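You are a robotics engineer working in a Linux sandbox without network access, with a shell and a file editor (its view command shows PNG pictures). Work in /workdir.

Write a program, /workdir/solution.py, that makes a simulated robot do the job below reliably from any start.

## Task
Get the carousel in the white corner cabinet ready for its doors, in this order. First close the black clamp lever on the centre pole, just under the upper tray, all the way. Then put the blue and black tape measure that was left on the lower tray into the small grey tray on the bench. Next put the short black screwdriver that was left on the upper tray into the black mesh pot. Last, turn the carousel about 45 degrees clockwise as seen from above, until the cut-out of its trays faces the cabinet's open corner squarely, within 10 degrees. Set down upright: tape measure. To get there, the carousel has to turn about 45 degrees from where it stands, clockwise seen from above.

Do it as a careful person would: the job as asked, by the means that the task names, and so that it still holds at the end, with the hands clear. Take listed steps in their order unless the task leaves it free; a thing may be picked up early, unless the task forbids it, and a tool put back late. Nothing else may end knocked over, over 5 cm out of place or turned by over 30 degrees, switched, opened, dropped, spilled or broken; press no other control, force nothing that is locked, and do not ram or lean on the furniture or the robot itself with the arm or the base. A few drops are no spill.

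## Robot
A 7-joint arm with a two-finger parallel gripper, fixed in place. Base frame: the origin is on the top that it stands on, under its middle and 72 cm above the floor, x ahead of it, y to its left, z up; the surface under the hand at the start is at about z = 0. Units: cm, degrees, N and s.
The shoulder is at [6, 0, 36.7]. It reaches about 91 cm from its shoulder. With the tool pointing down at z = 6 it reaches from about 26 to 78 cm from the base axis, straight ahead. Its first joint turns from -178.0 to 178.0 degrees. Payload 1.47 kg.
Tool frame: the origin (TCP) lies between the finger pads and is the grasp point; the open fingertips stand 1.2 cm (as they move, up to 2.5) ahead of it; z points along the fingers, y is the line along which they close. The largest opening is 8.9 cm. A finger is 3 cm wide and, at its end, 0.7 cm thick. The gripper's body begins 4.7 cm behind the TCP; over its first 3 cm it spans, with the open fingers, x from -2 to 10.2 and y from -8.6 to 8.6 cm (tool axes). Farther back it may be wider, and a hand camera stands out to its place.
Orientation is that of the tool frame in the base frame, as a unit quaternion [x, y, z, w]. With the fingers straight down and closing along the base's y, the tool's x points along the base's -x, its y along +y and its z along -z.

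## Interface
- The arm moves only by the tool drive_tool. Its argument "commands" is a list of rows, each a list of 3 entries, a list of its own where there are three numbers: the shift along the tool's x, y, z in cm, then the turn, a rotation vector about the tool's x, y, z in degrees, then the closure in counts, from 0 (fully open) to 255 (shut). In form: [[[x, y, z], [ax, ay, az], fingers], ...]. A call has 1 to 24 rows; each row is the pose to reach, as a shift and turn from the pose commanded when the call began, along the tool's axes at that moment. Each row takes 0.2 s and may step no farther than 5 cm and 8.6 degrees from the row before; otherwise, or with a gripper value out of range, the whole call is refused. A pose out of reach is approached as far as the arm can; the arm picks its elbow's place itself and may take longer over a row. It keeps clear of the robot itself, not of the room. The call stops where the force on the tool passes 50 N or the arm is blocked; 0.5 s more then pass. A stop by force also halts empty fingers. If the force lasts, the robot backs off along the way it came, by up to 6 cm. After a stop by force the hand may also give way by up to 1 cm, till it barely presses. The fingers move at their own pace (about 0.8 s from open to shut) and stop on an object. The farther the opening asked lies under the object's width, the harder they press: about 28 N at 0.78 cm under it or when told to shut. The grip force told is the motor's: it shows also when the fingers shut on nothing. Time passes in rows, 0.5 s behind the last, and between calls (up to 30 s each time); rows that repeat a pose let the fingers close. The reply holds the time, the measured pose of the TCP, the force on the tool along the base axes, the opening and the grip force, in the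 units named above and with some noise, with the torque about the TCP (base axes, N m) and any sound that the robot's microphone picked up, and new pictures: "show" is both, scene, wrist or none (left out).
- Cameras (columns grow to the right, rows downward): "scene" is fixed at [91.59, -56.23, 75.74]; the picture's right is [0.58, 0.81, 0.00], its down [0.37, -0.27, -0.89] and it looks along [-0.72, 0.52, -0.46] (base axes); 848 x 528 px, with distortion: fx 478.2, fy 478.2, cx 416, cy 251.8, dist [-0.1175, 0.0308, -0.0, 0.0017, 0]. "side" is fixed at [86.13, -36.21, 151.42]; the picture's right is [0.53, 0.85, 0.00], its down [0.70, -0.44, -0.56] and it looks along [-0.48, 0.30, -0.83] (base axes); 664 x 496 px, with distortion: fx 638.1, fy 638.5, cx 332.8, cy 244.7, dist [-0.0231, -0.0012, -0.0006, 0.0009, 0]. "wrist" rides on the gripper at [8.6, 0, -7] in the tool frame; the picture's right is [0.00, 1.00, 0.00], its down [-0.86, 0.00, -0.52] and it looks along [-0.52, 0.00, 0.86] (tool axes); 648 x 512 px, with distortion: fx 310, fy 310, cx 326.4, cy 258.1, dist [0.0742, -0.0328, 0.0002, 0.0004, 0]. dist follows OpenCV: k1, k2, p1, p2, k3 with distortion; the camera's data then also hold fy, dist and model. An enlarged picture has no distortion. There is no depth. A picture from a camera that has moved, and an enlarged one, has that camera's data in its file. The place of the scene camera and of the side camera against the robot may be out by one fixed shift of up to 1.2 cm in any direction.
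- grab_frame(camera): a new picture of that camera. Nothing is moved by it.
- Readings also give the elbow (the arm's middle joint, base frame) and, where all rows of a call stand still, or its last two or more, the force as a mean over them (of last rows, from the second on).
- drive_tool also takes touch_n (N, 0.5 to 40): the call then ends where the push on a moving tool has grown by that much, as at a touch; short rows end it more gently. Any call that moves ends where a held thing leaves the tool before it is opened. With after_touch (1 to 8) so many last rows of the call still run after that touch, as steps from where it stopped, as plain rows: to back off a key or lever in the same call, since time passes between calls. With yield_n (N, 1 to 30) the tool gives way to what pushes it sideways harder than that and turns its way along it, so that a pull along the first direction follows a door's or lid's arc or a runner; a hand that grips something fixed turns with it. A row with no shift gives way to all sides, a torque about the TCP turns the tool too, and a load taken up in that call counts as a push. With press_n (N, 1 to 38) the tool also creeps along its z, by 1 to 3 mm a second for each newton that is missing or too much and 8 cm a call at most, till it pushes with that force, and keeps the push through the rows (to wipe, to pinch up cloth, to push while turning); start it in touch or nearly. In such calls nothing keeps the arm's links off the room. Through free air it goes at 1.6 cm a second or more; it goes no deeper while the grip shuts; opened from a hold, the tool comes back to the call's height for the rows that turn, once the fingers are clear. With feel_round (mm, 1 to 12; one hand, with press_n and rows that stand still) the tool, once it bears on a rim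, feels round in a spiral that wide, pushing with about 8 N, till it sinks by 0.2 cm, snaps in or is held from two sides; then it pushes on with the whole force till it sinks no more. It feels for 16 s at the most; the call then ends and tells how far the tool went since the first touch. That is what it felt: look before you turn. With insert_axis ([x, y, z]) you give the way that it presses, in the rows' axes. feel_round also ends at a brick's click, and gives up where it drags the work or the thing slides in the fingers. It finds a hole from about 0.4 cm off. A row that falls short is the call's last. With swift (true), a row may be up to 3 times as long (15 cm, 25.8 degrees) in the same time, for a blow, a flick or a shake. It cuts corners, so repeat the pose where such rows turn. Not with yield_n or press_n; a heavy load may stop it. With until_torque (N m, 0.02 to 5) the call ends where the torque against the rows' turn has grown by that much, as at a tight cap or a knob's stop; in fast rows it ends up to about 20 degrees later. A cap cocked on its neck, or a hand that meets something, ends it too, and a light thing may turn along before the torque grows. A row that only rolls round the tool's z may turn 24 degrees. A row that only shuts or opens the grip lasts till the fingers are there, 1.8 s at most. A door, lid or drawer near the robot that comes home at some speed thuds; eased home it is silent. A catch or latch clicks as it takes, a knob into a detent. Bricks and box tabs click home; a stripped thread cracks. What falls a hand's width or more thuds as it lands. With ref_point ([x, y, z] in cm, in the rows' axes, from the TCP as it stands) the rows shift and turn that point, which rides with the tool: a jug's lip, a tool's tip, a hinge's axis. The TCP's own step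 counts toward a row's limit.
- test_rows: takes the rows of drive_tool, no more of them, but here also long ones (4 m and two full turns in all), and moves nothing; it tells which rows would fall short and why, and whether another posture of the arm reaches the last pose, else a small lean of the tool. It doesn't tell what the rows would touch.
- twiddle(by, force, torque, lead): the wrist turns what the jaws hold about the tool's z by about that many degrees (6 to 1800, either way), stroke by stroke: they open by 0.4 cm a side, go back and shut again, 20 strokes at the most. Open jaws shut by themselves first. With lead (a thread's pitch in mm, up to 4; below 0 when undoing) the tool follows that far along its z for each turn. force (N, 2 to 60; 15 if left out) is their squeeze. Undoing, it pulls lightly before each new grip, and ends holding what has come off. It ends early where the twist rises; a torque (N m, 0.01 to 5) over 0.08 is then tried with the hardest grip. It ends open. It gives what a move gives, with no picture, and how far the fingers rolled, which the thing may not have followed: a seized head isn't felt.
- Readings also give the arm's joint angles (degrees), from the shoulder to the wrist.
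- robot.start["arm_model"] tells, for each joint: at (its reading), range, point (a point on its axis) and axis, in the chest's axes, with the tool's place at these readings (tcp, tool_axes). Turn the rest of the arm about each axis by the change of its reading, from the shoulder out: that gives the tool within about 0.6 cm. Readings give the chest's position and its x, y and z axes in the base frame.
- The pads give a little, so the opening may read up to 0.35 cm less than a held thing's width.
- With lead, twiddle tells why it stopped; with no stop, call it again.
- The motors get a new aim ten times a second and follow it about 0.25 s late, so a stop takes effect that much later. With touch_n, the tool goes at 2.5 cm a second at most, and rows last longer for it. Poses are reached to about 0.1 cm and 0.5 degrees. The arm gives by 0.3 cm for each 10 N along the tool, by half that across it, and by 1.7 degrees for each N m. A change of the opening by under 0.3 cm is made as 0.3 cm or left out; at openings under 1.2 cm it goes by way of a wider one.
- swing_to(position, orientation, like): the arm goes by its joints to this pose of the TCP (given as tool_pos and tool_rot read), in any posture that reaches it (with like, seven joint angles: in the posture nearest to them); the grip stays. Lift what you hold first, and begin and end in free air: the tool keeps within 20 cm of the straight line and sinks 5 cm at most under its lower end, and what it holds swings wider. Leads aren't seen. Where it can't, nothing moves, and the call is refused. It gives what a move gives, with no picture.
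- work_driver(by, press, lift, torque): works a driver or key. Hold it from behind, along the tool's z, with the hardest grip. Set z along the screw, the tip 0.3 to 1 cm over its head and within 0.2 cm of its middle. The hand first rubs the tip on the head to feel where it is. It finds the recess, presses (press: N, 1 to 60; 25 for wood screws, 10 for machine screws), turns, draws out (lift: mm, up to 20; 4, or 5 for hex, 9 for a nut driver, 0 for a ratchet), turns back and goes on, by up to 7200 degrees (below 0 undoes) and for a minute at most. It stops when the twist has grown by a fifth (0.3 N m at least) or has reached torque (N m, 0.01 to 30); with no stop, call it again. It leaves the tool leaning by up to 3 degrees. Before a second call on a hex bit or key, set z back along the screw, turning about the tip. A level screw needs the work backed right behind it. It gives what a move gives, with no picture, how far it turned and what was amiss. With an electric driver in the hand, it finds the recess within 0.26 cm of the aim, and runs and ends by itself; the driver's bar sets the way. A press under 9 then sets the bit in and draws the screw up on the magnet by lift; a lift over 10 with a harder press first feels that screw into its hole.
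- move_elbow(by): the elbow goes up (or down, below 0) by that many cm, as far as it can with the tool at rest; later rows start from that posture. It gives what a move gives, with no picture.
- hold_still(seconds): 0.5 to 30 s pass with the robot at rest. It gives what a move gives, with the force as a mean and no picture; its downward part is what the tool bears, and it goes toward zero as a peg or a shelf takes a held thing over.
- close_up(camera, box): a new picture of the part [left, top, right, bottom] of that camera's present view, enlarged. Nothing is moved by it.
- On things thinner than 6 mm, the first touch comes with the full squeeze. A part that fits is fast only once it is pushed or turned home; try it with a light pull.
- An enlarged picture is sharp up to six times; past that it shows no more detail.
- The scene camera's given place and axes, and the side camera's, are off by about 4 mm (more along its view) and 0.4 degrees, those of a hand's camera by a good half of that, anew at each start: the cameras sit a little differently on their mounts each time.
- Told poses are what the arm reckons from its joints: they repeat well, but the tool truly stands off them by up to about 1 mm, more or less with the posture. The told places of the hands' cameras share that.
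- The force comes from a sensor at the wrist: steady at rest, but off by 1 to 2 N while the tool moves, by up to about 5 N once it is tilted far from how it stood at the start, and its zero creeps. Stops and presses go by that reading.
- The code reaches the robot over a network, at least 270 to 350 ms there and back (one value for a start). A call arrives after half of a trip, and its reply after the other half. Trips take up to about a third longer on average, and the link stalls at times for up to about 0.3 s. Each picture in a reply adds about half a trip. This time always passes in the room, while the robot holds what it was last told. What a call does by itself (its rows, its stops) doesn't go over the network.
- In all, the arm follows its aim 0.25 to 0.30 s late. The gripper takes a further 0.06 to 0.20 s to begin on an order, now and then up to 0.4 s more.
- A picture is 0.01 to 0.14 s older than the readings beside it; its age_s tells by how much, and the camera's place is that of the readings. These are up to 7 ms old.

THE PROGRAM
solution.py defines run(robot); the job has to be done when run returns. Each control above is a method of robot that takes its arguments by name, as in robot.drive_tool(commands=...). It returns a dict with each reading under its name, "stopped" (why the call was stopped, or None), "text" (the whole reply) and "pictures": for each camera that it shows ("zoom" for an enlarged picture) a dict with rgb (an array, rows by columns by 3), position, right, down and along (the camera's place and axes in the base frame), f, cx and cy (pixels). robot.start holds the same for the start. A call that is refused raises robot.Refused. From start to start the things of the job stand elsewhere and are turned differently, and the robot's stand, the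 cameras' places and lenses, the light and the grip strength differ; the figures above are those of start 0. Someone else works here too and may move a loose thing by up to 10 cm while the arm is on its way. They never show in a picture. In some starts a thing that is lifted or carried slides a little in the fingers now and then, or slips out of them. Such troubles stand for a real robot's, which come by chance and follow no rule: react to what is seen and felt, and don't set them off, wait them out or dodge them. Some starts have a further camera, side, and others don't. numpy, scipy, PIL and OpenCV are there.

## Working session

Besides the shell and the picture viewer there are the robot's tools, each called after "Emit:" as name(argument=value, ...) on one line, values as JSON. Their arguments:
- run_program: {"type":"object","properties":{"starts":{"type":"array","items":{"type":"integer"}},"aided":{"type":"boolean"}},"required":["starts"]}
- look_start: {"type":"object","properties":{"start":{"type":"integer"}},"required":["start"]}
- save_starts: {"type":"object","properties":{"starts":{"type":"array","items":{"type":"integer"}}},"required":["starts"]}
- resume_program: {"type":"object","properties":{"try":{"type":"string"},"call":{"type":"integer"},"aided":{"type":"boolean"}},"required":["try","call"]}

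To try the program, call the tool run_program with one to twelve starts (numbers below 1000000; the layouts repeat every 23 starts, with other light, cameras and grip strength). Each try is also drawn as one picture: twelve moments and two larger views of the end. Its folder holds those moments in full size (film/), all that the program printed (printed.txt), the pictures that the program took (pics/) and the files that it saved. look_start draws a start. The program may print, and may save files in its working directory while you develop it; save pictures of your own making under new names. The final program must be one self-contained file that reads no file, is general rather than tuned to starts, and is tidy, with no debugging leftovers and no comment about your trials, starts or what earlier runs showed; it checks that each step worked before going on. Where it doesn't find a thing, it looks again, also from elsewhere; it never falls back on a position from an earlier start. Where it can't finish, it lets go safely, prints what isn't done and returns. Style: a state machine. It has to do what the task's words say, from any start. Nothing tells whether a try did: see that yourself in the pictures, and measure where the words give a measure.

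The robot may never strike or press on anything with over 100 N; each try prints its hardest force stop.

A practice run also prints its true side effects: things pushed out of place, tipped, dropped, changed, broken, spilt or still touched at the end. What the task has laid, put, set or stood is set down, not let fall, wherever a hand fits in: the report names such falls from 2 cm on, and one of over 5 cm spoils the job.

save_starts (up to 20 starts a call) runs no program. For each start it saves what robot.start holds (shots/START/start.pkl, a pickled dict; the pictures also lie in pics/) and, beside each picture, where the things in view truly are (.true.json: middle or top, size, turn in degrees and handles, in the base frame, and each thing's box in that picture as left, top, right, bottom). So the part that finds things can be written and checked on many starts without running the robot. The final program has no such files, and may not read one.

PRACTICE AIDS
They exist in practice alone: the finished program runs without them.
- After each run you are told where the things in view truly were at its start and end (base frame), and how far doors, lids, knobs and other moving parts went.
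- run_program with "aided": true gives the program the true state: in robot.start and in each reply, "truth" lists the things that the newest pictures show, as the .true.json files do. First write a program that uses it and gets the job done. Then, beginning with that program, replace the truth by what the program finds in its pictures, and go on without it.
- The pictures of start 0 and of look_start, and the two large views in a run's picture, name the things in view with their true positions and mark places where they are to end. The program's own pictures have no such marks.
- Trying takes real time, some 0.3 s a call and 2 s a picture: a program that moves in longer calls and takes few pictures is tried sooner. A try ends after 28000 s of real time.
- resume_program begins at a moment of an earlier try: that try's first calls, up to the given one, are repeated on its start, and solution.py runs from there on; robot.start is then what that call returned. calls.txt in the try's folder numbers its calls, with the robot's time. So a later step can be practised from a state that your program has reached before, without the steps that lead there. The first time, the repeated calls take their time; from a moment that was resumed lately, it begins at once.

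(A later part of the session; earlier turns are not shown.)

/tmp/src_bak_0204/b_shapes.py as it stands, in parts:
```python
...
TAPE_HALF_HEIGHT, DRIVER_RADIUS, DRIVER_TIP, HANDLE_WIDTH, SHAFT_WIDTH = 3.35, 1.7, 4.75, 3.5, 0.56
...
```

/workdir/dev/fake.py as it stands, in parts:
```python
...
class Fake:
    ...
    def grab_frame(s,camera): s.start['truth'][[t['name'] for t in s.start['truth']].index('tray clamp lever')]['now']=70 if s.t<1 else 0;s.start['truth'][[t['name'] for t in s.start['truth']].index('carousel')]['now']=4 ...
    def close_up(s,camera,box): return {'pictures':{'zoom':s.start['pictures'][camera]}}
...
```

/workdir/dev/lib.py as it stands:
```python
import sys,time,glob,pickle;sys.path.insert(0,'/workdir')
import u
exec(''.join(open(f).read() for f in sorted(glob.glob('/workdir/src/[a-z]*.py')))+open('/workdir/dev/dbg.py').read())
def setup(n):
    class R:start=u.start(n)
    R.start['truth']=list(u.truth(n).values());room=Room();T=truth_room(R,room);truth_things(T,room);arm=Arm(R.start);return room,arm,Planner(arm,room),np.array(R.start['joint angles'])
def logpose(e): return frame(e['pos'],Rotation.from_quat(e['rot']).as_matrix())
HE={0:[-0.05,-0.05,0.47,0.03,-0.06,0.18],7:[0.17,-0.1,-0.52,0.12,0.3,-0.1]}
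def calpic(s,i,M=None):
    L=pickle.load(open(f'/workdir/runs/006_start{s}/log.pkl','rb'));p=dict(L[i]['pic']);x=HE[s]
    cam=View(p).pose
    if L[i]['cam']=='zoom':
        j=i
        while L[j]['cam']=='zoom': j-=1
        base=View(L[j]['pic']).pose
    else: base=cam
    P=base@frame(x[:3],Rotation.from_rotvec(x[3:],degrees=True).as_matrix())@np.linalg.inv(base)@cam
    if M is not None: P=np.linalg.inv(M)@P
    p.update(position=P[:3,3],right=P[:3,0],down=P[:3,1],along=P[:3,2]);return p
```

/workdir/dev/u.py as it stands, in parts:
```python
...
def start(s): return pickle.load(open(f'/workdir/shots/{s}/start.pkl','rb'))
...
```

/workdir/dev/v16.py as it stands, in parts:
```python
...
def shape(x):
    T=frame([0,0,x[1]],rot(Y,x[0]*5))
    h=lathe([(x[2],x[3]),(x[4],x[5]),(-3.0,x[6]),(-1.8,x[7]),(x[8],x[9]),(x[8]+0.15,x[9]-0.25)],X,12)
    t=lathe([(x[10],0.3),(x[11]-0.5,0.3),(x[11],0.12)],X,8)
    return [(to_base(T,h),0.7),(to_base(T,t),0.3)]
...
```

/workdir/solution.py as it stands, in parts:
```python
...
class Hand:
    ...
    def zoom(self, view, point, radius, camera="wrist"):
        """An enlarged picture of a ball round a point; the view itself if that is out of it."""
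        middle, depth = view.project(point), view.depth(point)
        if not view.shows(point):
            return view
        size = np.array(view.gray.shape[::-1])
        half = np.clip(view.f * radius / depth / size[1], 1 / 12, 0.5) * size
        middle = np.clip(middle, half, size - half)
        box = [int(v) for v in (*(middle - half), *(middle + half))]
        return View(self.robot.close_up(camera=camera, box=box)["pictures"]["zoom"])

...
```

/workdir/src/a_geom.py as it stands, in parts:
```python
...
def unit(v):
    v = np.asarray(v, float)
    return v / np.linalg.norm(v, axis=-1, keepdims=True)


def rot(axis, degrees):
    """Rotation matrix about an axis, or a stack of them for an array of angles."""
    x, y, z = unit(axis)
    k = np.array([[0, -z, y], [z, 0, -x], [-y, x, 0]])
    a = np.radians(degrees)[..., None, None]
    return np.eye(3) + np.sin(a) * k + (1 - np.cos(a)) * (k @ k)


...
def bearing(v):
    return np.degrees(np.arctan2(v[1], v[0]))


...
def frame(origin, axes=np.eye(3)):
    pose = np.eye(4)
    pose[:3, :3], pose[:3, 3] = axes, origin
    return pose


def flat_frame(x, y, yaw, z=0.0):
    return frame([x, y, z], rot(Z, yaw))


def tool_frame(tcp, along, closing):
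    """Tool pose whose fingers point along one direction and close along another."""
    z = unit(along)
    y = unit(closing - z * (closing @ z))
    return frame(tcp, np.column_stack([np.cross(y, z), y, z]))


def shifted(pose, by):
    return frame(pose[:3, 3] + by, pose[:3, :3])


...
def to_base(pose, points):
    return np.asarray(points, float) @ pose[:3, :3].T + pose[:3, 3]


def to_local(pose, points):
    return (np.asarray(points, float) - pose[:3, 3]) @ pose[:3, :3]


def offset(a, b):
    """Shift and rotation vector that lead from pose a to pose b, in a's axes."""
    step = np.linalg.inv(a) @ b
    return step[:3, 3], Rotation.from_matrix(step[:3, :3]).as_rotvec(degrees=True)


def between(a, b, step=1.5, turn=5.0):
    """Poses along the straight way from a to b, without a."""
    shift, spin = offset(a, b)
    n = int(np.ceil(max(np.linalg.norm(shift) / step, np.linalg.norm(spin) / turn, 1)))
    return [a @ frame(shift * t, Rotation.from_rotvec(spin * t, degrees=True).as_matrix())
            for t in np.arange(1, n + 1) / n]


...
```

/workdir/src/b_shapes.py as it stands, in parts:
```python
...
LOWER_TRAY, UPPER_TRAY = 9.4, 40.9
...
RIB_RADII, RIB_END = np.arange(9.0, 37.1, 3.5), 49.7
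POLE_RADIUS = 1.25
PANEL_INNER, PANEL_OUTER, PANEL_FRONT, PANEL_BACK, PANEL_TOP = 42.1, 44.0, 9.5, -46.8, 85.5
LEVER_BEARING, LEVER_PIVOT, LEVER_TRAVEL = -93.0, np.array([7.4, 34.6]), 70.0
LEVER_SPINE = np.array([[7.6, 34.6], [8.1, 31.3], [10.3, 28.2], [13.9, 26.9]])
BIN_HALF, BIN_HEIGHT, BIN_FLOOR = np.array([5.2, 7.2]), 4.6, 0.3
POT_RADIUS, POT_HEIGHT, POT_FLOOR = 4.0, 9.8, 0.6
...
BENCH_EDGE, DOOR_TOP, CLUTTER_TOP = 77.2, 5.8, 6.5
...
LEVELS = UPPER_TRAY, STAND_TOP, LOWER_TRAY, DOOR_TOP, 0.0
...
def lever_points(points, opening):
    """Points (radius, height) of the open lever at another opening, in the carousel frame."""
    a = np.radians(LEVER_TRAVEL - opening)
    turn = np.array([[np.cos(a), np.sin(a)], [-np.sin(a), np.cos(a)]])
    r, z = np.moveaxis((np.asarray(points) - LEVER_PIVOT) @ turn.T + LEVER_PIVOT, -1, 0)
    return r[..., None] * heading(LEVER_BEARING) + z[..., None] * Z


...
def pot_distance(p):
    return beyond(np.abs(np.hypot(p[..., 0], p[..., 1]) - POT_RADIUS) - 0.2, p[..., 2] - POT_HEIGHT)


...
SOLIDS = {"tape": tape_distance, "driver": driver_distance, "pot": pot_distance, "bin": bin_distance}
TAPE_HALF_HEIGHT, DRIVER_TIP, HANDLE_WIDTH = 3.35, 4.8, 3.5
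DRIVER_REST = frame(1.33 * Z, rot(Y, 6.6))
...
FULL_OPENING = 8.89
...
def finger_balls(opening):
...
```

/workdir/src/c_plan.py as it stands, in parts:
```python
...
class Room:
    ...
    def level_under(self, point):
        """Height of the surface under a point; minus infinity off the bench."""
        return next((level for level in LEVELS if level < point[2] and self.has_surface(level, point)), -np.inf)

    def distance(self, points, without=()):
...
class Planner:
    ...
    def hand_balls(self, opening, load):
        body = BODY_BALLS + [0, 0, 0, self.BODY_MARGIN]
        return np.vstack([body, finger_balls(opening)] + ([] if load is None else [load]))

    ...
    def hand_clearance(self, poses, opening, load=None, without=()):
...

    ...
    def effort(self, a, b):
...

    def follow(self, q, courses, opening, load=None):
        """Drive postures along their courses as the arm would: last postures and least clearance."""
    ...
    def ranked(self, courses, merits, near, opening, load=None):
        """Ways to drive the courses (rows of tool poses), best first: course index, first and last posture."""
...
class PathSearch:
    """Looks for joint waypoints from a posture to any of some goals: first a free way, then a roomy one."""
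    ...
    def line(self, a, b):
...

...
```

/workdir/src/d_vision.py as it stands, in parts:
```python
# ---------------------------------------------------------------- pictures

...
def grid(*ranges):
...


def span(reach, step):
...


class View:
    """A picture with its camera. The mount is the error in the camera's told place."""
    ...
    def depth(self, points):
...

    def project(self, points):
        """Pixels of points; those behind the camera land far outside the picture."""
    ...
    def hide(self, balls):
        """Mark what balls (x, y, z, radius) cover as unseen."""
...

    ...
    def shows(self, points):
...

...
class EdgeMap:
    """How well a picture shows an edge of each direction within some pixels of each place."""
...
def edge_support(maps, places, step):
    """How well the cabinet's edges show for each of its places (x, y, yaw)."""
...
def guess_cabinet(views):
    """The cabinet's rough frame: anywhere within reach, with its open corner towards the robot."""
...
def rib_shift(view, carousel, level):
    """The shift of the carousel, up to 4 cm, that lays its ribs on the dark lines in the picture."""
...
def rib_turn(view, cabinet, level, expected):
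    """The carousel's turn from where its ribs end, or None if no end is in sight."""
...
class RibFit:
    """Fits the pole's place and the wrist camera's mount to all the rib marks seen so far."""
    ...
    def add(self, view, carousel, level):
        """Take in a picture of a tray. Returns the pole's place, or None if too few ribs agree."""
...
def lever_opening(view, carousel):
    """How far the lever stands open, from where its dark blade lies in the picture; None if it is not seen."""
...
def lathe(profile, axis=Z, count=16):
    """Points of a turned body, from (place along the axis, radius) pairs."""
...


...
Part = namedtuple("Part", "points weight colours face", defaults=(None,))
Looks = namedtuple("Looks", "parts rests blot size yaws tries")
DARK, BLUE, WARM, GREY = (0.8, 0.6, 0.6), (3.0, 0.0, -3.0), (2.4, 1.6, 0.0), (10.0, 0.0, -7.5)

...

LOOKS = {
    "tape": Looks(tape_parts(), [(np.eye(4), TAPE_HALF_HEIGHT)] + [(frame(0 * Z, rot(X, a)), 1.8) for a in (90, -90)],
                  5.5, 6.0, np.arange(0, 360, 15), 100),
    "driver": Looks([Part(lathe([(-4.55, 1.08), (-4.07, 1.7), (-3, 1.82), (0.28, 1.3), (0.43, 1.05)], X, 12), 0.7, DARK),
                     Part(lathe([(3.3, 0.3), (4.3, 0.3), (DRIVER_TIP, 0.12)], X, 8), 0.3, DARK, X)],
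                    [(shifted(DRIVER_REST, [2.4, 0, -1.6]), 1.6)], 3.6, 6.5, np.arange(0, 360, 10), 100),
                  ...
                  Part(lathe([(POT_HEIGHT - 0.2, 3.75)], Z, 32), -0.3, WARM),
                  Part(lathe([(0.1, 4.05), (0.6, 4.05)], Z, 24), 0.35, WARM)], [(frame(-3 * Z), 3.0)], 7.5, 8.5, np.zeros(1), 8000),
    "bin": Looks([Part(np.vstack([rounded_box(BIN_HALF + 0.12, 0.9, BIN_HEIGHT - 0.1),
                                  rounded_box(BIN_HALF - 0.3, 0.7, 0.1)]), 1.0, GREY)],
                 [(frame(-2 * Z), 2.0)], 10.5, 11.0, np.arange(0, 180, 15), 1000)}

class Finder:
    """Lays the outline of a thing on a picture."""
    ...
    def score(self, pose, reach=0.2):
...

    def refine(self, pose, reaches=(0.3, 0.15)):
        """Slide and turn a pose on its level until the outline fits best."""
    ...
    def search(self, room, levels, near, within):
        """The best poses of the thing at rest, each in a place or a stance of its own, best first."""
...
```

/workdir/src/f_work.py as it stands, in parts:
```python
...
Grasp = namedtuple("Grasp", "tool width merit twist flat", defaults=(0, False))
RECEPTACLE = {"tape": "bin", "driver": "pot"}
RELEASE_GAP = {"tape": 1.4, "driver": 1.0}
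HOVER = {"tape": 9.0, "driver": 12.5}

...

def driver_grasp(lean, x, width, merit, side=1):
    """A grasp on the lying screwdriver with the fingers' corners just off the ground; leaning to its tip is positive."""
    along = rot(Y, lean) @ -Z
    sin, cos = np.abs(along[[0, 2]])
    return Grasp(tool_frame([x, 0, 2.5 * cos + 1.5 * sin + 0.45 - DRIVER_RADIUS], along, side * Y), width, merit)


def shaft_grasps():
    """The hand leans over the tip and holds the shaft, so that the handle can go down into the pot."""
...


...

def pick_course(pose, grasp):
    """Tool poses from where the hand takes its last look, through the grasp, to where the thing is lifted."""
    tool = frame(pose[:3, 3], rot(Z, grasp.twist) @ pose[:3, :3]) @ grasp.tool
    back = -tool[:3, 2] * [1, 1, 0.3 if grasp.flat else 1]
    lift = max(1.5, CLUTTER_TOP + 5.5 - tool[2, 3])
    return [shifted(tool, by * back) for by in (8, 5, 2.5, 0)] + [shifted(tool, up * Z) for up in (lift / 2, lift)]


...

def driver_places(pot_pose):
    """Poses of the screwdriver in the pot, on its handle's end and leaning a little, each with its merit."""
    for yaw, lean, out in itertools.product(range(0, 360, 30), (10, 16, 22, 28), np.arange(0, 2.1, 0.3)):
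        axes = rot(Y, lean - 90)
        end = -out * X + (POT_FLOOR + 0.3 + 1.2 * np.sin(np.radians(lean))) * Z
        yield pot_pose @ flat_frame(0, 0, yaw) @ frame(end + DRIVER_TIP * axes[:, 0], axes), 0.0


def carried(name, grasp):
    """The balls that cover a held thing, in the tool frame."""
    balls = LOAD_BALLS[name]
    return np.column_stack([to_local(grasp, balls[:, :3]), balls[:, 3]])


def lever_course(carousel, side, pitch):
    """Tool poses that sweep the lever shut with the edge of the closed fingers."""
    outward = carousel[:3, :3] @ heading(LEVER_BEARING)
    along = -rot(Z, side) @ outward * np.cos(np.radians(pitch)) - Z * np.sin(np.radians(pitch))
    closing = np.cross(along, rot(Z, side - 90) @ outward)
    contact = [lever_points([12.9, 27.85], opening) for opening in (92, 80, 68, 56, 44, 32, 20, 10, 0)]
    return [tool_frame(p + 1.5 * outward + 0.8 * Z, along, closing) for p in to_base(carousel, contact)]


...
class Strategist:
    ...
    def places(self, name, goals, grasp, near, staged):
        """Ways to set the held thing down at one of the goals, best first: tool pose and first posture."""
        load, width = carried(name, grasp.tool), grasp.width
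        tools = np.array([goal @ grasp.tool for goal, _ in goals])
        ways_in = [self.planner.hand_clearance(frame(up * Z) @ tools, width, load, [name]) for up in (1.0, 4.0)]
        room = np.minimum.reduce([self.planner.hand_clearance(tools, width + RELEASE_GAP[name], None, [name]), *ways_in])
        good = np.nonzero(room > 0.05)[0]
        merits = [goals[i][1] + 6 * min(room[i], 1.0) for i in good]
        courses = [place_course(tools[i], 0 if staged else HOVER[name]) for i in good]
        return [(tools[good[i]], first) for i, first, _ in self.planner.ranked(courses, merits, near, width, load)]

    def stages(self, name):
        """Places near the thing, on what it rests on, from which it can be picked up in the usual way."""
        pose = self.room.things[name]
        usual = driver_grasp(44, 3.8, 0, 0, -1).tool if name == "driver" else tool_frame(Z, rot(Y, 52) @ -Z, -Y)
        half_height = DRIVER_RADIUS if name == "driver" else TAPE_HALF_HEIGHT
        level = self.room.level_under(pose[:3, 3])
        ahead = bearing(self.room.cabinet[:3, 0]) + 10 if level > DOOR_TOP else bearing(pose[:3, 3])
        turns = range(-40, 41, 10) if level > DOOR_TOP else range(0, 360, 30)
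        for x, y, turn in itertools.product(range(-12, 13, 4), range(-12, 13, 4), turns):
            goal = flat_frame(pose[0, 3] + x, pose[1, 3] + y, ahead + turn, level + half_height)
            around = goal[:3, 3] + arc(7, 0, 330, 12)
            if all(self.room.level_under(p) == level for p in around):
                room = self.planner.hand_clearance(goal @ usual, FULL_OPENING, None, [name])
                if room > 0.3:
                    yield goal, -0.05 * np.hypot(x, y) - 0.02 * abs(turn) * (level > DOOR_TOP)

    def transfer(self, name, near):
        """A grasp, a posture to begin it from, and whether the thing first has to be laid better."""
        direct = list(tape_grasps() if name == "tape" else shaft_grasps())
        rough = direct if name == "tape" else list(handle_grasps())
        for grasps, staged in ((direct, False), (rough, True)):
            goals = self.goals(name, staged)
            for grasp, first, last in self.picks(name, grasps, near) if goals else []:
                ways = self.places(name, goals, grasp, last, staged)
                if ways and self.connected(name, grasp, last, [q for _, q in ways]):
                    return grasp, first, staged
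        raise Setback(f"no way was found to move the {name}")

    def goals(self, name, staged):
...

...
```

View /workdir/m.png

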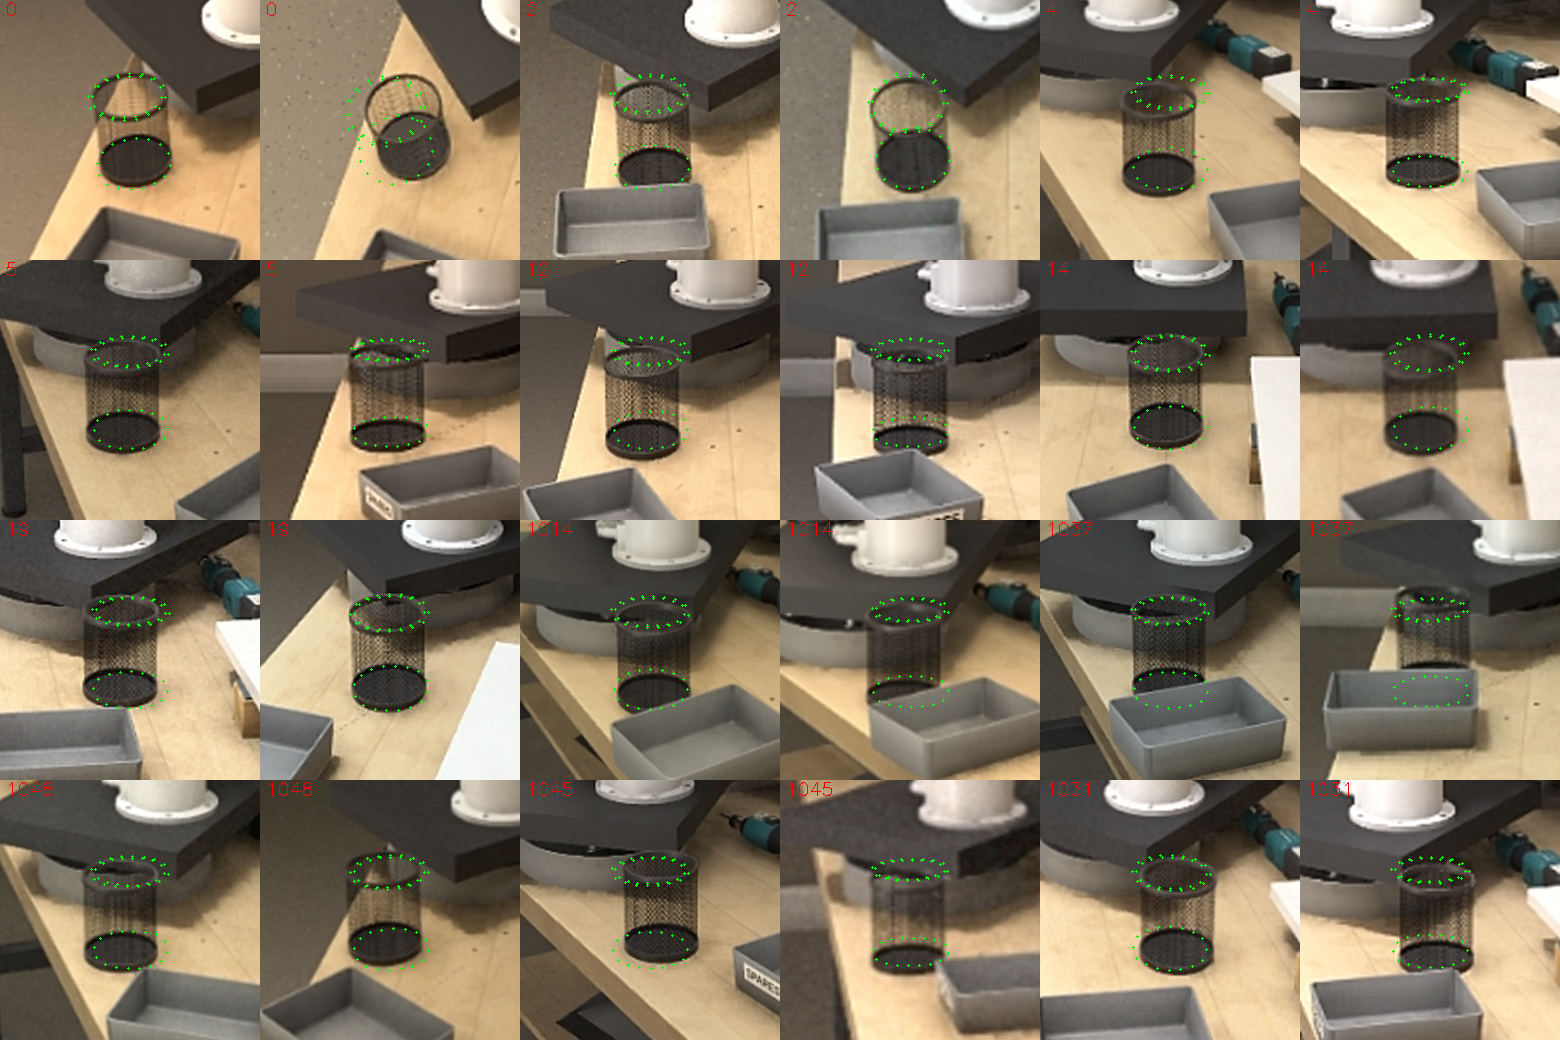

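```bash
cd /workdir; python - <<'E'
p='src/d_vision.py';s=open(p).read()
s=s.replace("DARK, BLUE, WARM, GREY = (0.8, 0.6, 0.6), (3.0, 0.0, -3.0),","DARK, BLUE, WARM, GREY = (0.8, 0.6, 0.6), (1.5, 2.0, -3.5),")
s=s.replace("7.5, 8.5, np.zeros(1), 8000)","7.5, 8.5, np.zeros(1), 4000)").replace("np.arange(0, 180, 15), 1000)","np.arange(0, 180, 15), 600)")
open(p,'w').write(s)
E
cat > src/e_motion.py <<'E'
# ---------------------------------------------------------------- moving

class Setback(Exception):
    """A step did not work out; the state machine decides what follows."""


class Slipped(Setback):
    """The held thing has left the fingers."""


class Hand:
    """Moves the robot and keeps its latest readings."""

    def __init__(self, robot, planner):
        self.robot, self.planner, self.arm = robot, planner, planner.arm
        self.counts, self.load = 0, None
        self.note(robot.start)
        self.camera = np.linalg.inv(self.pose) @ View(robot.start["pictures"]["wrist"]).pose

    def note(self, reply):
        self.reply = reply
        self.q = np.array(reply["joint angles"], float)
        self.pose = frame(reply["tool_pos"], Rotation.from_quat(reply["tool_rot"]).as_matrix())
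        self.opening = reply["grip_width"]
        if self.load is not None and self.opening < 0.3:
            self.load = None
            raise Slipped("the held thing left the fingers")
        return reply["stopped"]

    def command(self, control, **arguments):
        """Give the robot an order that moves it. Returns why it was stopped, or None."""
        try:
            return self.note(getattr(self.robot, control)(**arguments))
        except self.robot.Refused as refusal:
            raise Setback(f"{control} was refused: {refusal}") from refusal

    def balls(self):
        """Balls round the fingers and what they hold, in the base frame."""
        balls = np.vstack([finger_balls(self.opening)] + ([] if self.load is None else [self.load]))
        return np.column_stack([to_base(self.pose, balls[:, :3]), balls[:, 3] + 0.35])

    def weigh(self):
        self.command("hold_still", seconds=0.6)
        return -self.reply["contact_force"][2]

    def set_opening(self, opening):
        self.counts = int(np.clip(round(255 * (1 - opening / FULL_OPENING)), 0, 255))
        self.command("drive_tool", commands=[[[0, 0, 0], [0, 0, 0], self.counts]])

    def drive(self, poses, step=1.5, **options):
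        """Drive the tool straight from pose to pose. Returns why it was stopped, or None."""
        rows = [p for a, b in zip([self.pose, *poses], poses) for p in between(a, b, step, 4 * step)]
        for i in range(0, len(rows), 23):
            commands = [[*(v.tolist() for v in offset(self.pose, p)), self.counts] for p in rows[i:i + 23]]
            stopped = self.command("drive_tool", commands=commands + commands[-1:], **options)
            if stopped:
                return stopped
        return None

    def short_of(self, pose):
        return np.linalg.norm(self.pose[:3, 3] - pose[:3, 3])

    def swing(self, way):
        """Go along joint waypoints. Returns False if the arm strayed from them."""
        for a, b in zip(way, way[1:]):
            for q in self.legs(a, b):
                pose = self.arm.pose(q)[0]
                stopped = self.command("swing_to", position=pose[:3, 3].tolist(), like=q.tolist(),
                                       orientation=Rotation.from_matrix(pose[:3, :3]).as_quat().tolist())
                if stopped:
                    self.weigh()
                    raise Setback(f"a swing was stopped: {stopped}")
                if self.planner.effort(self.q, q) > 12 and q is not way[-1]:
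                    return False
        return True

    def legs(self, a, b):
        """Split a joint move into legs on which the tool stays near the straight line."""
        tcp = self.arm.pose(np.linspace(a, b, 7))[:, :3, 3]
        bulge = np.linalg.norm(tcp - np.linspace(tcp[0], tcp[-1], 7), axis=1).max()
        if bulge < 4 and self.planner.effort(a, b) < 70:
            return [b]
        return self.legs(a, (a + b) / 2) + self.legs((a + b) / 2, b)

    def go(self, postures):
        """Move to one of the postures by a free path; returns its index."""
        for _ in range(4):
            way = PathSearch(self.planner, self.q, postures, self.opening, self.load).find(120)
            if way is None:
                break
            if self.swing(way):
                return int(np.argmin(self.planner.effort(np.array(postures), way[-1])))
        raise Setback("no free path was found")

    def aim_camera(self, eyes, target):
        """Point the wrist camera at the target from one of the places, the earlier the better.

        An empty hand opens there. With a load, the target is set higher in the picture, clear of it.
        """
        tilt = frame(0 * Z, rot(X, 0 if self.load is None else -17))
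        cameras = [tool_frame(eye, target - eye, np.cross(target - eye, X + 0.3 * Y + 0.1 * Z)) for eye in eyes]
        poses = np.array([camera @ flat_frame(0, 0, roll) @ tilt @ np.linalg.inv(self.camera)
                          for camera in cameras for roll in range(0, 360, 30)]).reshape(-1, 4, 4)
        opening = FULL_OPENING if self.load is None else self.opening
        room = self.planner.hand_clearance(poses, opening, self.load)
        good = np.nonzero(room > 1.5)[0]
        merits = np.minimum(room[good], 3) - 0.15 * (good // 12)
        ways = self.planner.ranked(poses[good, None], merits, self.q, opening, self.load)
        if not ways:
            raise Setback("no posture reaches the place to look from")
        self.go([first for _, first, _ in ways[:6]])
        if self.load is None and self.counts:
            self.set_opening(FULL_OPENING)

    def step_aside(self):
        """Shift the hand, where there is room, so that its camera sees past the load to what is under it."""
        back, side = (unit((self.pose @ self.camera)[:3, i] * [1, 1, 0]) for i in (1, 0))
        shifts = [9 * back, 11 * side, -11 * side, 6 * back + 6 * side, 6 * back - 6 * side, 6 * back]
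        courses = np.array([[shifted(self.pose, share * shift + 2 * Z) for share in (0.3, 0.65, 1)] for shift in shifts])
        room = np.minimum(self.planner.follow(np.tile(self.q, (len(shifts), 1)), courses, self.opening, self.load)[1] + 1,
                          self.planner.hand_clearance(courses, self.opening, self.load).min(1))
        course = next(iter(courses[room > 1]), [])
        self.drive(course)
        return course


E
cat > src/g_eyes.py <<'E'
# ---------------------------------------------------------------- looking

def alike(a, b):
    shift, spin = offset(a, b)
    return np.linalg.norm(shift) < 1.5 and np.linalg.norm(spin) < 12


# A place to look from and a point to look at, in the cabinet frame, and the surface that is seen there.
Outlook = namedtuple("Outlook", "eye target level")
OUTLOOKS = [Outlook(np.array(eye), np.array([*target, level + 2]), level) for eye, target, level in (
    ((42, 0, 72), (18, -4), UPPER_TRAY), ((44, -10, 64), (16, -12), UPPER_TRAY), ((40, 12, 60), (4, -14), UPPER_TRAY),
    ((50, 4, 33), (22, -6), LOWER_TRAY), ((52, 12, 27), (16, -10), LOWER_TRAY), ((46, -10, 32), (10, -8), LOWER_TRAY),
    ((93, 8, 48), (94, 2), 0.0), ((100, 26, 45), (112, 26), 0.0), ((56, 8, 45), (56, 0), 0.0),
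    ((70, 36, 45), (66, 44), 0.0), ((92, -14, 45), (78, -22), 0.0))]


class Eyes:
    """Takes pictures and keeps the room up to date with what they show."""

    SURE = {"tape": 0.55, "driver": 0.66, "pot": 0.42, "bin": 0.68}
    HOME = {"tape": LOWER_TRAY, "driver": UPPER_TRAY, "pot": 0.0, "bin": 0.0}

    def __init__(self, hand):
        self.hand, self.robot, self.room = hand, hand.robot, hand.planner.room
        self.ribs, self.standpoint, self.seen = RibFit(), (None, None), []

    def view(self, picture):
        view = View(picture, self.ribs.mount)
        view.hide(self.hand.balls())
        return view

    def look(self):
        return self.view(self.robot.grab_frame(camera="wrist")["pictures"]["wrist"])

    def zoom(self, view, point, radius):
        """An enlarged picture of a ball round a point; the view itself if that is out of it."""
        if not view.shows(point):
            return view
        size = np.array(view.gray.shape[::-1])
        half = np.clip(view.f * radius / view.depth(point) / size[1], 1 / 12, 0.5) * size
        middle = np.clip(view.project(point), half, size - half)
        box = [int(v) for v in (*(middle - half), *(middle + half))]
        return self.view(self.robot.close_up(camera="wrist", box=box)["pictures"]["zoom"])

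    def look_from(self, outlook):
        """A picture from an outlook. One of a tray also tells where the pole is and how the carousel stands."""
        if self.standpoint[0] is not outlook or self.standpoint[1] is not self.hand.reply:
            eyes = outlook.eye + np.array([(0, 0, 0), (2, 4, 0), (0, -4, -2), (-2, 4, -1), (5, 0, -3)])
            self.hand.aim_camera(*(to_base(self.room.cabinet, p) for p in (eyes, outlook.target)))
            self.standpoint = outlook, self.hand.reply
        view = self.look()
        self.seen = [*self.seen[-5:], view]
        self.turn_seen = outlook.level > 0 and self.study_tray(view, outlook.level)
        return view

    def look_at(self, target, rises=(85, 65, 45, 30), far=35):
        """A picture of a point, from as steep above it as the way is free."""
        eyes = np.array([target + far * rot(Z, around) @ rot(Y, -rise) @ X for rise in rises for around in range(0, 360, 60)])
        free = self.room.distance(np.linspace(eyes, target, 20)[:-4], list(SOLIDS)).min(0) > 1.2
        self.hand.aim_camera(eyes[free], target)
        return self.look()

    def study_tray(self, view, level):
        """Fit the carousel to the ribs of a tray. Returns whether its turn could be measured."""
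        room = self.room
        carousel = shifted(room.carousel, rib_shift(view, room.carousel, level) if len(self.ribs.sightings) < 2 else 0)
        pole = self.ribs.add(view, carousel, level)
        if pole is None:
            return False
        room.cabinet = frame(pole, room.cabinet[:3, :3])
        turn = rib_turn(view, room.cabinet, level, room.turn)
        room.turn = room.turn if turn is None else turn
        return turn is not None

    def locate_cabinet(self):
        """Place the cabinet roughly by its edges in all cameras, and then closely by the upper tray's ribs."""
        wrist = self.look()
        fixed = [View(self.robot.grab_frame(camera=camera)["pictures"][camera])
                 for camera in self.robot.start["pictures"] if camera != "wrist"]
        self.ribs = RibFit()
        self.room.cabinet, self.room.turn = guess_cabinet([wrist, *fixed]), TURN_TO_MAKE
        self.study_tray(wrist, UPPER_TRAY)
        self.measure_turn()
        self.look_from(OUTLOOKS[1])
        self.square_up()

    def square_up(self):
        """Turn the cabinet about its pole until its edges lie on those in the hand's latest pictures."""
        for view in self.seen:
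            view.pose = view.told @ self.ribs.mount
        x, y, yaw = *self.room.cabinet[:2, 3], bearing(self.room.cabinet[:3, 0])
        turns = span(2.5, 0.1)
        fit = edge_support([EdgeMap(view, 1) for view in self.seen], np.array([(x, y, yaw + t) for t in turns]), 1.0)
        best = turns[fit.argmax()]
        self.room.cabinet, self.room.turn = flat_frame(x, y, yaw + best), self.room.turn - best

    def measure_turn(self):
        for outlook in OUTLOOKS[:6]:
            self.look_from(outlook)
            if self.turn_seen:
                return self.room.turn
        raise Setback("the carousel's cut-out was not seen")

    def measure_lever(self):
        for outlook in OUTLOOKS[3:6]:
            view = self.look_from(outlook)
            middle = to_base(self.room.carousel, lever_points(LEVER_SPINE[2], LEVER_TRAVEL / 2))
            opening = lever_opening(self.zoom(view, middle, 9), self.room.carousel)
            if opening is not None:
                self.room.lever_opening = opening
                return opening
        raise Setback("the lever was not seen")

    def spot(self, name, view, levels, near, within):
        """Search a picture for a thing and check the best places in enlarged ones. Returns its pose or None."""
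        for rough in Finder(name, view).search(self.room, levels, near, within)[:2]:
            middle = rough[:3, 3] + 4.5 * Z * (name == "pot")
            finder = Finder(name, self.zoom(view, middle, LOOKS[name].size + 1))
            fits = finder.search(self.room, [self.room.level_under(rough[:3, 3] + 0.5 * Z)], rough[:3, 3], 3)
            pose = max(map(finder.refine, [rough, *fits[:2]]), key=finder.score)
            if finder.score(pose) > self.SURE[name]:
                self.room.things[name] = pose
                return pose
        return None

    def find(self, name):
        """Look for a thing where it was last, or where the task says it is, and then from more places."""
        last, home = self.room.things.get(name), self.HOME[name]
        places = [outlook for outlook in OUTLOOKS if outlook.level == home]
        levels = [home] if last is None or home == 0 else LEVELS
        if last is not None:
            at = to_local(self.room.cabinet, last[:3, 3])
            if self.room.level_under(last[:3, 3] + 0.5 * Z) != home or np.linalg.norm(places[0].target - at) > 22:
                places = [last[:3, 3], *sorted(OUTLOOKS, key=lambda outlook: np.linalg.norm(outlook.target - at))]
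            else:
                places += [outlook for outlook in OUTLOOKS if outlook.level < home]
        for place in places:
            try:
                view = self.look_from(place) if isinstance(place, Outlook) else self.look_at(place)
            except Slipped:
                raise
            except Setback:
                continue
            pose = self.spot(name, view, levels, view.eye + 30 * view.pose[:3, 2], 55)
            if pose is not None:
                return pose
        raise Setback(f"the {name} was not found")

    def confirm(self, name):
        """Look at a thing from where the hand is. Returns its pose, or None if it is not seen near its last place."""
        view, last = self.look(), self.room.things[name]
        finder = Finder(name, view)
        pose = finder.refine(last, (0.5, 0.3, 0.15))
        if alike(pose, last) and finder.score(pose) > self.SURE[name] - 0.05:
            self.room.things[name] = pose
            return pose
        return self.spot(name, view, [self.room.level_under(last[:3, 3] + 0.5 * Z)], last[:3, 3], 14)

    def tape_is_in_bin(self):
        self.find("bin")
        bin_pose = self.room.things["bin"]
        pose = self.spot("tape", self.look(), [0.0], bin_pose[:3, 3], 20)
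        return pose is not None and pose[2, 2] > 0.9 and (np.abs(to_local(bin_pose, pose[:3, 3])[:2]) < BIN_HALF - 1).all()

    def driver_is_in_pot(self):
        """Whether the screwdriver shows through the mesh of the standing pot."""
        for rises in ((50,), (35,)):
            view = self.look_at(self.room.things["pot"][:3, 3] + 4 * Z, rises, 30)
            pot = self.spot("pot", view, [0.0], self.room.things["pot"][:3, 3], 14)
            if pot is not None:
                poses = pot @ leaning_drivers()
                scores = Finder("handle", self.zoom(view, pot[:3, 3] + 5 * Z, 9)).scores(poses, 0.5)
                print("  in pot", scores.max())
                if scores.max() > 0.3:
                    self.room.things["driver"] = poses[scores.argmax()]
                    return True
        return False


E
python - <<'E'
p='/workdir/src/b_shapes.py';s=open(p).read()
s=s.replace("POLE_RADIUS = 1.25\n","POLE_RADIUS, TURN_TO_MAKE = 1.25, 45.0\n")
open(p,'w').write(s)
p='/workdir/src/d_vision.py';s=open(p).read()
s=s.replace('''LOOKS = {
    "tape"''','''def leaning_drivers():
    """The ways that the screwdriver can stand in the pot, on its tip, in the pot's frame."""
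    poses = [flat_frame(0, 0, yaw) @ frame([x, y, POT_FLOOR], rot(Z, 0) @ rot(Y, 90 + lean)) @ frame(-DRIVER_TIP * X)
             for yaw, lean, x, y in grid(np.arange(0, 360, 15), np.arange(5, 61, 5), span(3.5, 0.7), span(1, 1))]
    poses = np.array(poses)
    handle = np.linalg.norm((poses @ [-3.5, 0, 0, 1])[:, :2], axis=1)
    return poses[(handle > 1.4) & (handle < 2.6)]


HANDLE = Part(lathe([(-4.55, 1.08), (-4.07, 1.7), (-3, 1.82), (0.28, 1.3), (0.43, 1.05)], X, 12), 0.7, DARK)
LOOKS = {
    "handle": Looks([HANDLE], [], 3.6, 6.5, [], 0),
    "tape"''')
s=s.replace('''    "driver": Looks([Part(lathe([(-4.55, 1.08), (-4.07, 1.7), (-3, 1.82), (0.28, 1.3), (0.43, 1.05)], X, 12), 0.7, DARK),
                     Part(''','''    "driver": Looks([HANDLE, Part(''').replace("rot(Z, 0) @ ","")
open(p,'w').write(s)

p='/workdir/src/f_work.py';s=open(p).read()
a=s.index('def driver_grasp(');b=s.index('def pick_course(')
s=s[:a]+'''def driver_grasp(lean, side, x=-4.05, merit=0.0):
    """A grasp on the lying screwdriver's handle with the fingers' corners just off the ground.

    With a positive lean the hand is behind the handle and points towards the tip.
    """
    along = rot(Y, -lean) @ -Z
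    sin, cos = np.abs(along[[0, 2]])
    tool = tool_frame([x, 0, 2.5 * cos + 1.5 * sin + 0.45], along, side * Y)
    return Grasp(np.linalg.inv(DRIVER_REST) @ tool, HANDLE_WIDTH, merit)


def butt_grasps():
    """Grasps at the handle's end, so that the screwdriver can go deep into the pot with its tip first."""
    for lean, side in itertools.product(range(15, 56, 8), (1, -1)):
        yield driver_grasp(lean, side, merit=-abs(lean - 42) / 20)


def handle_grasps():
    for lean, side in itertools.product(range(-45, 46, 15), (1, -1)):
        yield driver_grasp(lean, side, -2.8 - 0.8 * np.sin(np.radians(lean)), -abs(lean) / 40)


'''+s[b:]
a=s.index('def driver_places(');b=s.index('def carried(')
s=s[:a]+'''def driver_places(pot_pose):
    """Poses of the screwdriver in the pot, its tip just over the floor, each with its merit."""
    for yaw, lean, out, up in itertools.product(range(0, 360, 30), range(-20, 21, 10), span(1.2, 0.4), (1.0, 1.5, 2.0, 2.6)):
        axes = rot(Y, 90 + lean)
        butt = [out, 0, POT_FLOOR + up + (DRIVER_TIP + 3.3) * np.cos(np.radians(lean))]
        yield pot_pose @ flat_frame(0, 0, yaw) @ frame(butt + 3.3 * axes[:, 0], axes), -1.5 * up


'''+s[b:]
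s=s.replace('RELEASE_GAP = {"tape": 1.4, "driver": 1.0}\nHOVER = {"tape": 9.0, "driver": 12.5}','RELEASE_GAP = {"tape": 1.4, "driver": 0.6}\nHOVER = {"tape": 9.0, "driver": 11.5}\nLEAST_ROOM = {"tape": 0.2, "driver": 0.45}')
s=s.replace("good = np.nonzero(room > 0.05)[0]\n        merits = [goals[i][1] + 6 * min(room[i], 1.0) for i in good]","good = np.nonzero(room > (0.1 if staged else LEAST_ROOM[name]))[0]\n        merits = [goals[i][1] + 6 * min(room[i], 1.0 if name == \"tape\" else 0.7) for i in good]")
s=s.replace("lift = max(1.5, CLUTTER_TOP + 5.5 - tool[2, 3])","lift = max(2.0, CLUTTER_TOP + 5.5 - tool[2, 3])")
s=s.replace('''usual = driver_grasp(44, 3.8, 0, 0, -1).tool if name == "driver" else tool_frame(Z, rot(Y, 52) @ -Z, -Y)
        half_height = DRIVER_RADIUS if name == "driver" else TAPE_HALF_HEIGHT''','''usual = driver_grasp(39, 1).tool if name == "driver" else tool_frame(Z, rot(Y, -52) @ -Z, Y)
        rest = DRIVER_REST if name == "driver" else frame(TAPE_HALF_HEIGHT * Z)''')
s=s.replace("bearing(self.room.cabinet[:3, 0]) + 10 if level > DOOR_TOP","bearing(self.room.cabinet[:3, 0]) + 190 if level > DOOR_TOP")
s=s.replace("ahead + turn, level + half_height)","ahead + turn, level) @ rest")
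s=s.replace("else shaft_grasps())","else butt_grasps())")
s=s.replace("(92, 80, 68, 56, 44, 32, 20, 10, 0)","(92, 80, 68, 56, 44, 32, 20, 12, 5)")
open(p,'w').write(s)
E
cd dev; cat > g7.py <<'E'
from lib import *
room,arm,pl,q0=setup(0)
print(driver_grasp(39,1).tool.round(2), tool_frame(Z, rot(Y, -52) @ -Z, Y).round(2))
room.things['pot']=flat_frame(30,-40,0);room.things.pop('bin')
G=list(driver_places(room.things['pot']));G=G[:len(G)//12]
for g in butt_grasps():
  if g.tool[1,1]>0:
    tools=np.array([a@g.tool for a,_ in G]);b=pl.hand_balls(4.1,None);P=b[:,:3]@tools[:,:3,:3].swapaxes(1,2)+tools[:,None,:3,3]
    r=(pot_distance(to_local(room.things['pot'],P))-b[:,3]).min(1)
    ld=carried('driver',g.tool);r2=np.minimum(*[pl.hand_clearance(frame(up*Z)@tools,3.5,ld,['driver']) for up in (1,4)]);r=np.minimum(r,r2)
    o='merit %.2f ang %.0f|'%(g.merit,np.degrees(np.arccos(g.tool[0,2])))
    for up in (1.0,1.5,2.0,2.6):
        k=np.array([abs(m+1.5*up)<1e-6 for _,m in G]);i=np.where(k,r,-9).argmax();o+=' up%.1f %.2f lean %.0f tool %.0f n%d;'%(up,r[i],np.degrees(np.arcsin(-G[i][0][0,0])),np.degrees(np.arccos(-tools[i,2,2])),(k&(r>.45)).sum())
    print(o)
E
python g7.py
```

```text
[[-0.7   0.    0.71 -4.25]
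 [ 0.    1.    0.    0.  ]
 [-0.71  0.   -0.7   1.53]
 [ 0.    0.    0.    1.  ]] [[-0.62  0.    0.79  0.  ]
 [ 0.    1.    0.    0.  ]
 [-0.79  0.   -0.62  1.  ]
 [ 0.    0.    0.    1.  ]]
merit -1.35 ang 68| up1.0 0.39 lean -10 tool 58 n0; up1.5 0.68 lean -10 tool 58 n6; up2.0 0.95 lean -10 tool 58 n13; up2.6 1.10 lean -0 tool 68 n25;
merit -0.95 ang 60| up1.0 0.40 lean -10 tool 50 n0; up1.5 0.64 lean -10 tool 50 n8; up2.0 0.99 lean -10 tool 50 n15; up2.6 1.07 lean -0 tool 60 n24;
merit -0.55 ang 52| up1.0 0.39 lean -10 tool 42 n0; up1.5 0.59 lean -10 tool 42 n8; up2.0 0.93 lean -10 tool 42 n14; up2.6 1.04 lean -10 tool 42 n21;
merit -0.15 ang 44| up1.0 0.37 lean -10 tool 34 n0; up1.5 0.55 lean -10 tool 34 n6; up2.0 0.86 lean -10 tool 34 n13; up2.6 1.04 lean -10 tool 34 n18;
merit -0.25 ang 36| up1.0 0.35 lean -10 tool 26 n0; up1.5 0.50 lean -10 tool 26 n4; up2.0 0.80 lean -10 tool 26 n13; up2.6 1.02 lean -0 tool 36 n17;
merit -0.65 ang 28| up1.0 0.35 lean -10 tool 18 n0; up1.5 0.46 lean -10 tool 18 n2; up2.0 0.72 lean -0 tool 28 n12; up2.6 1.01 lean -0 tool 28 n15;
```

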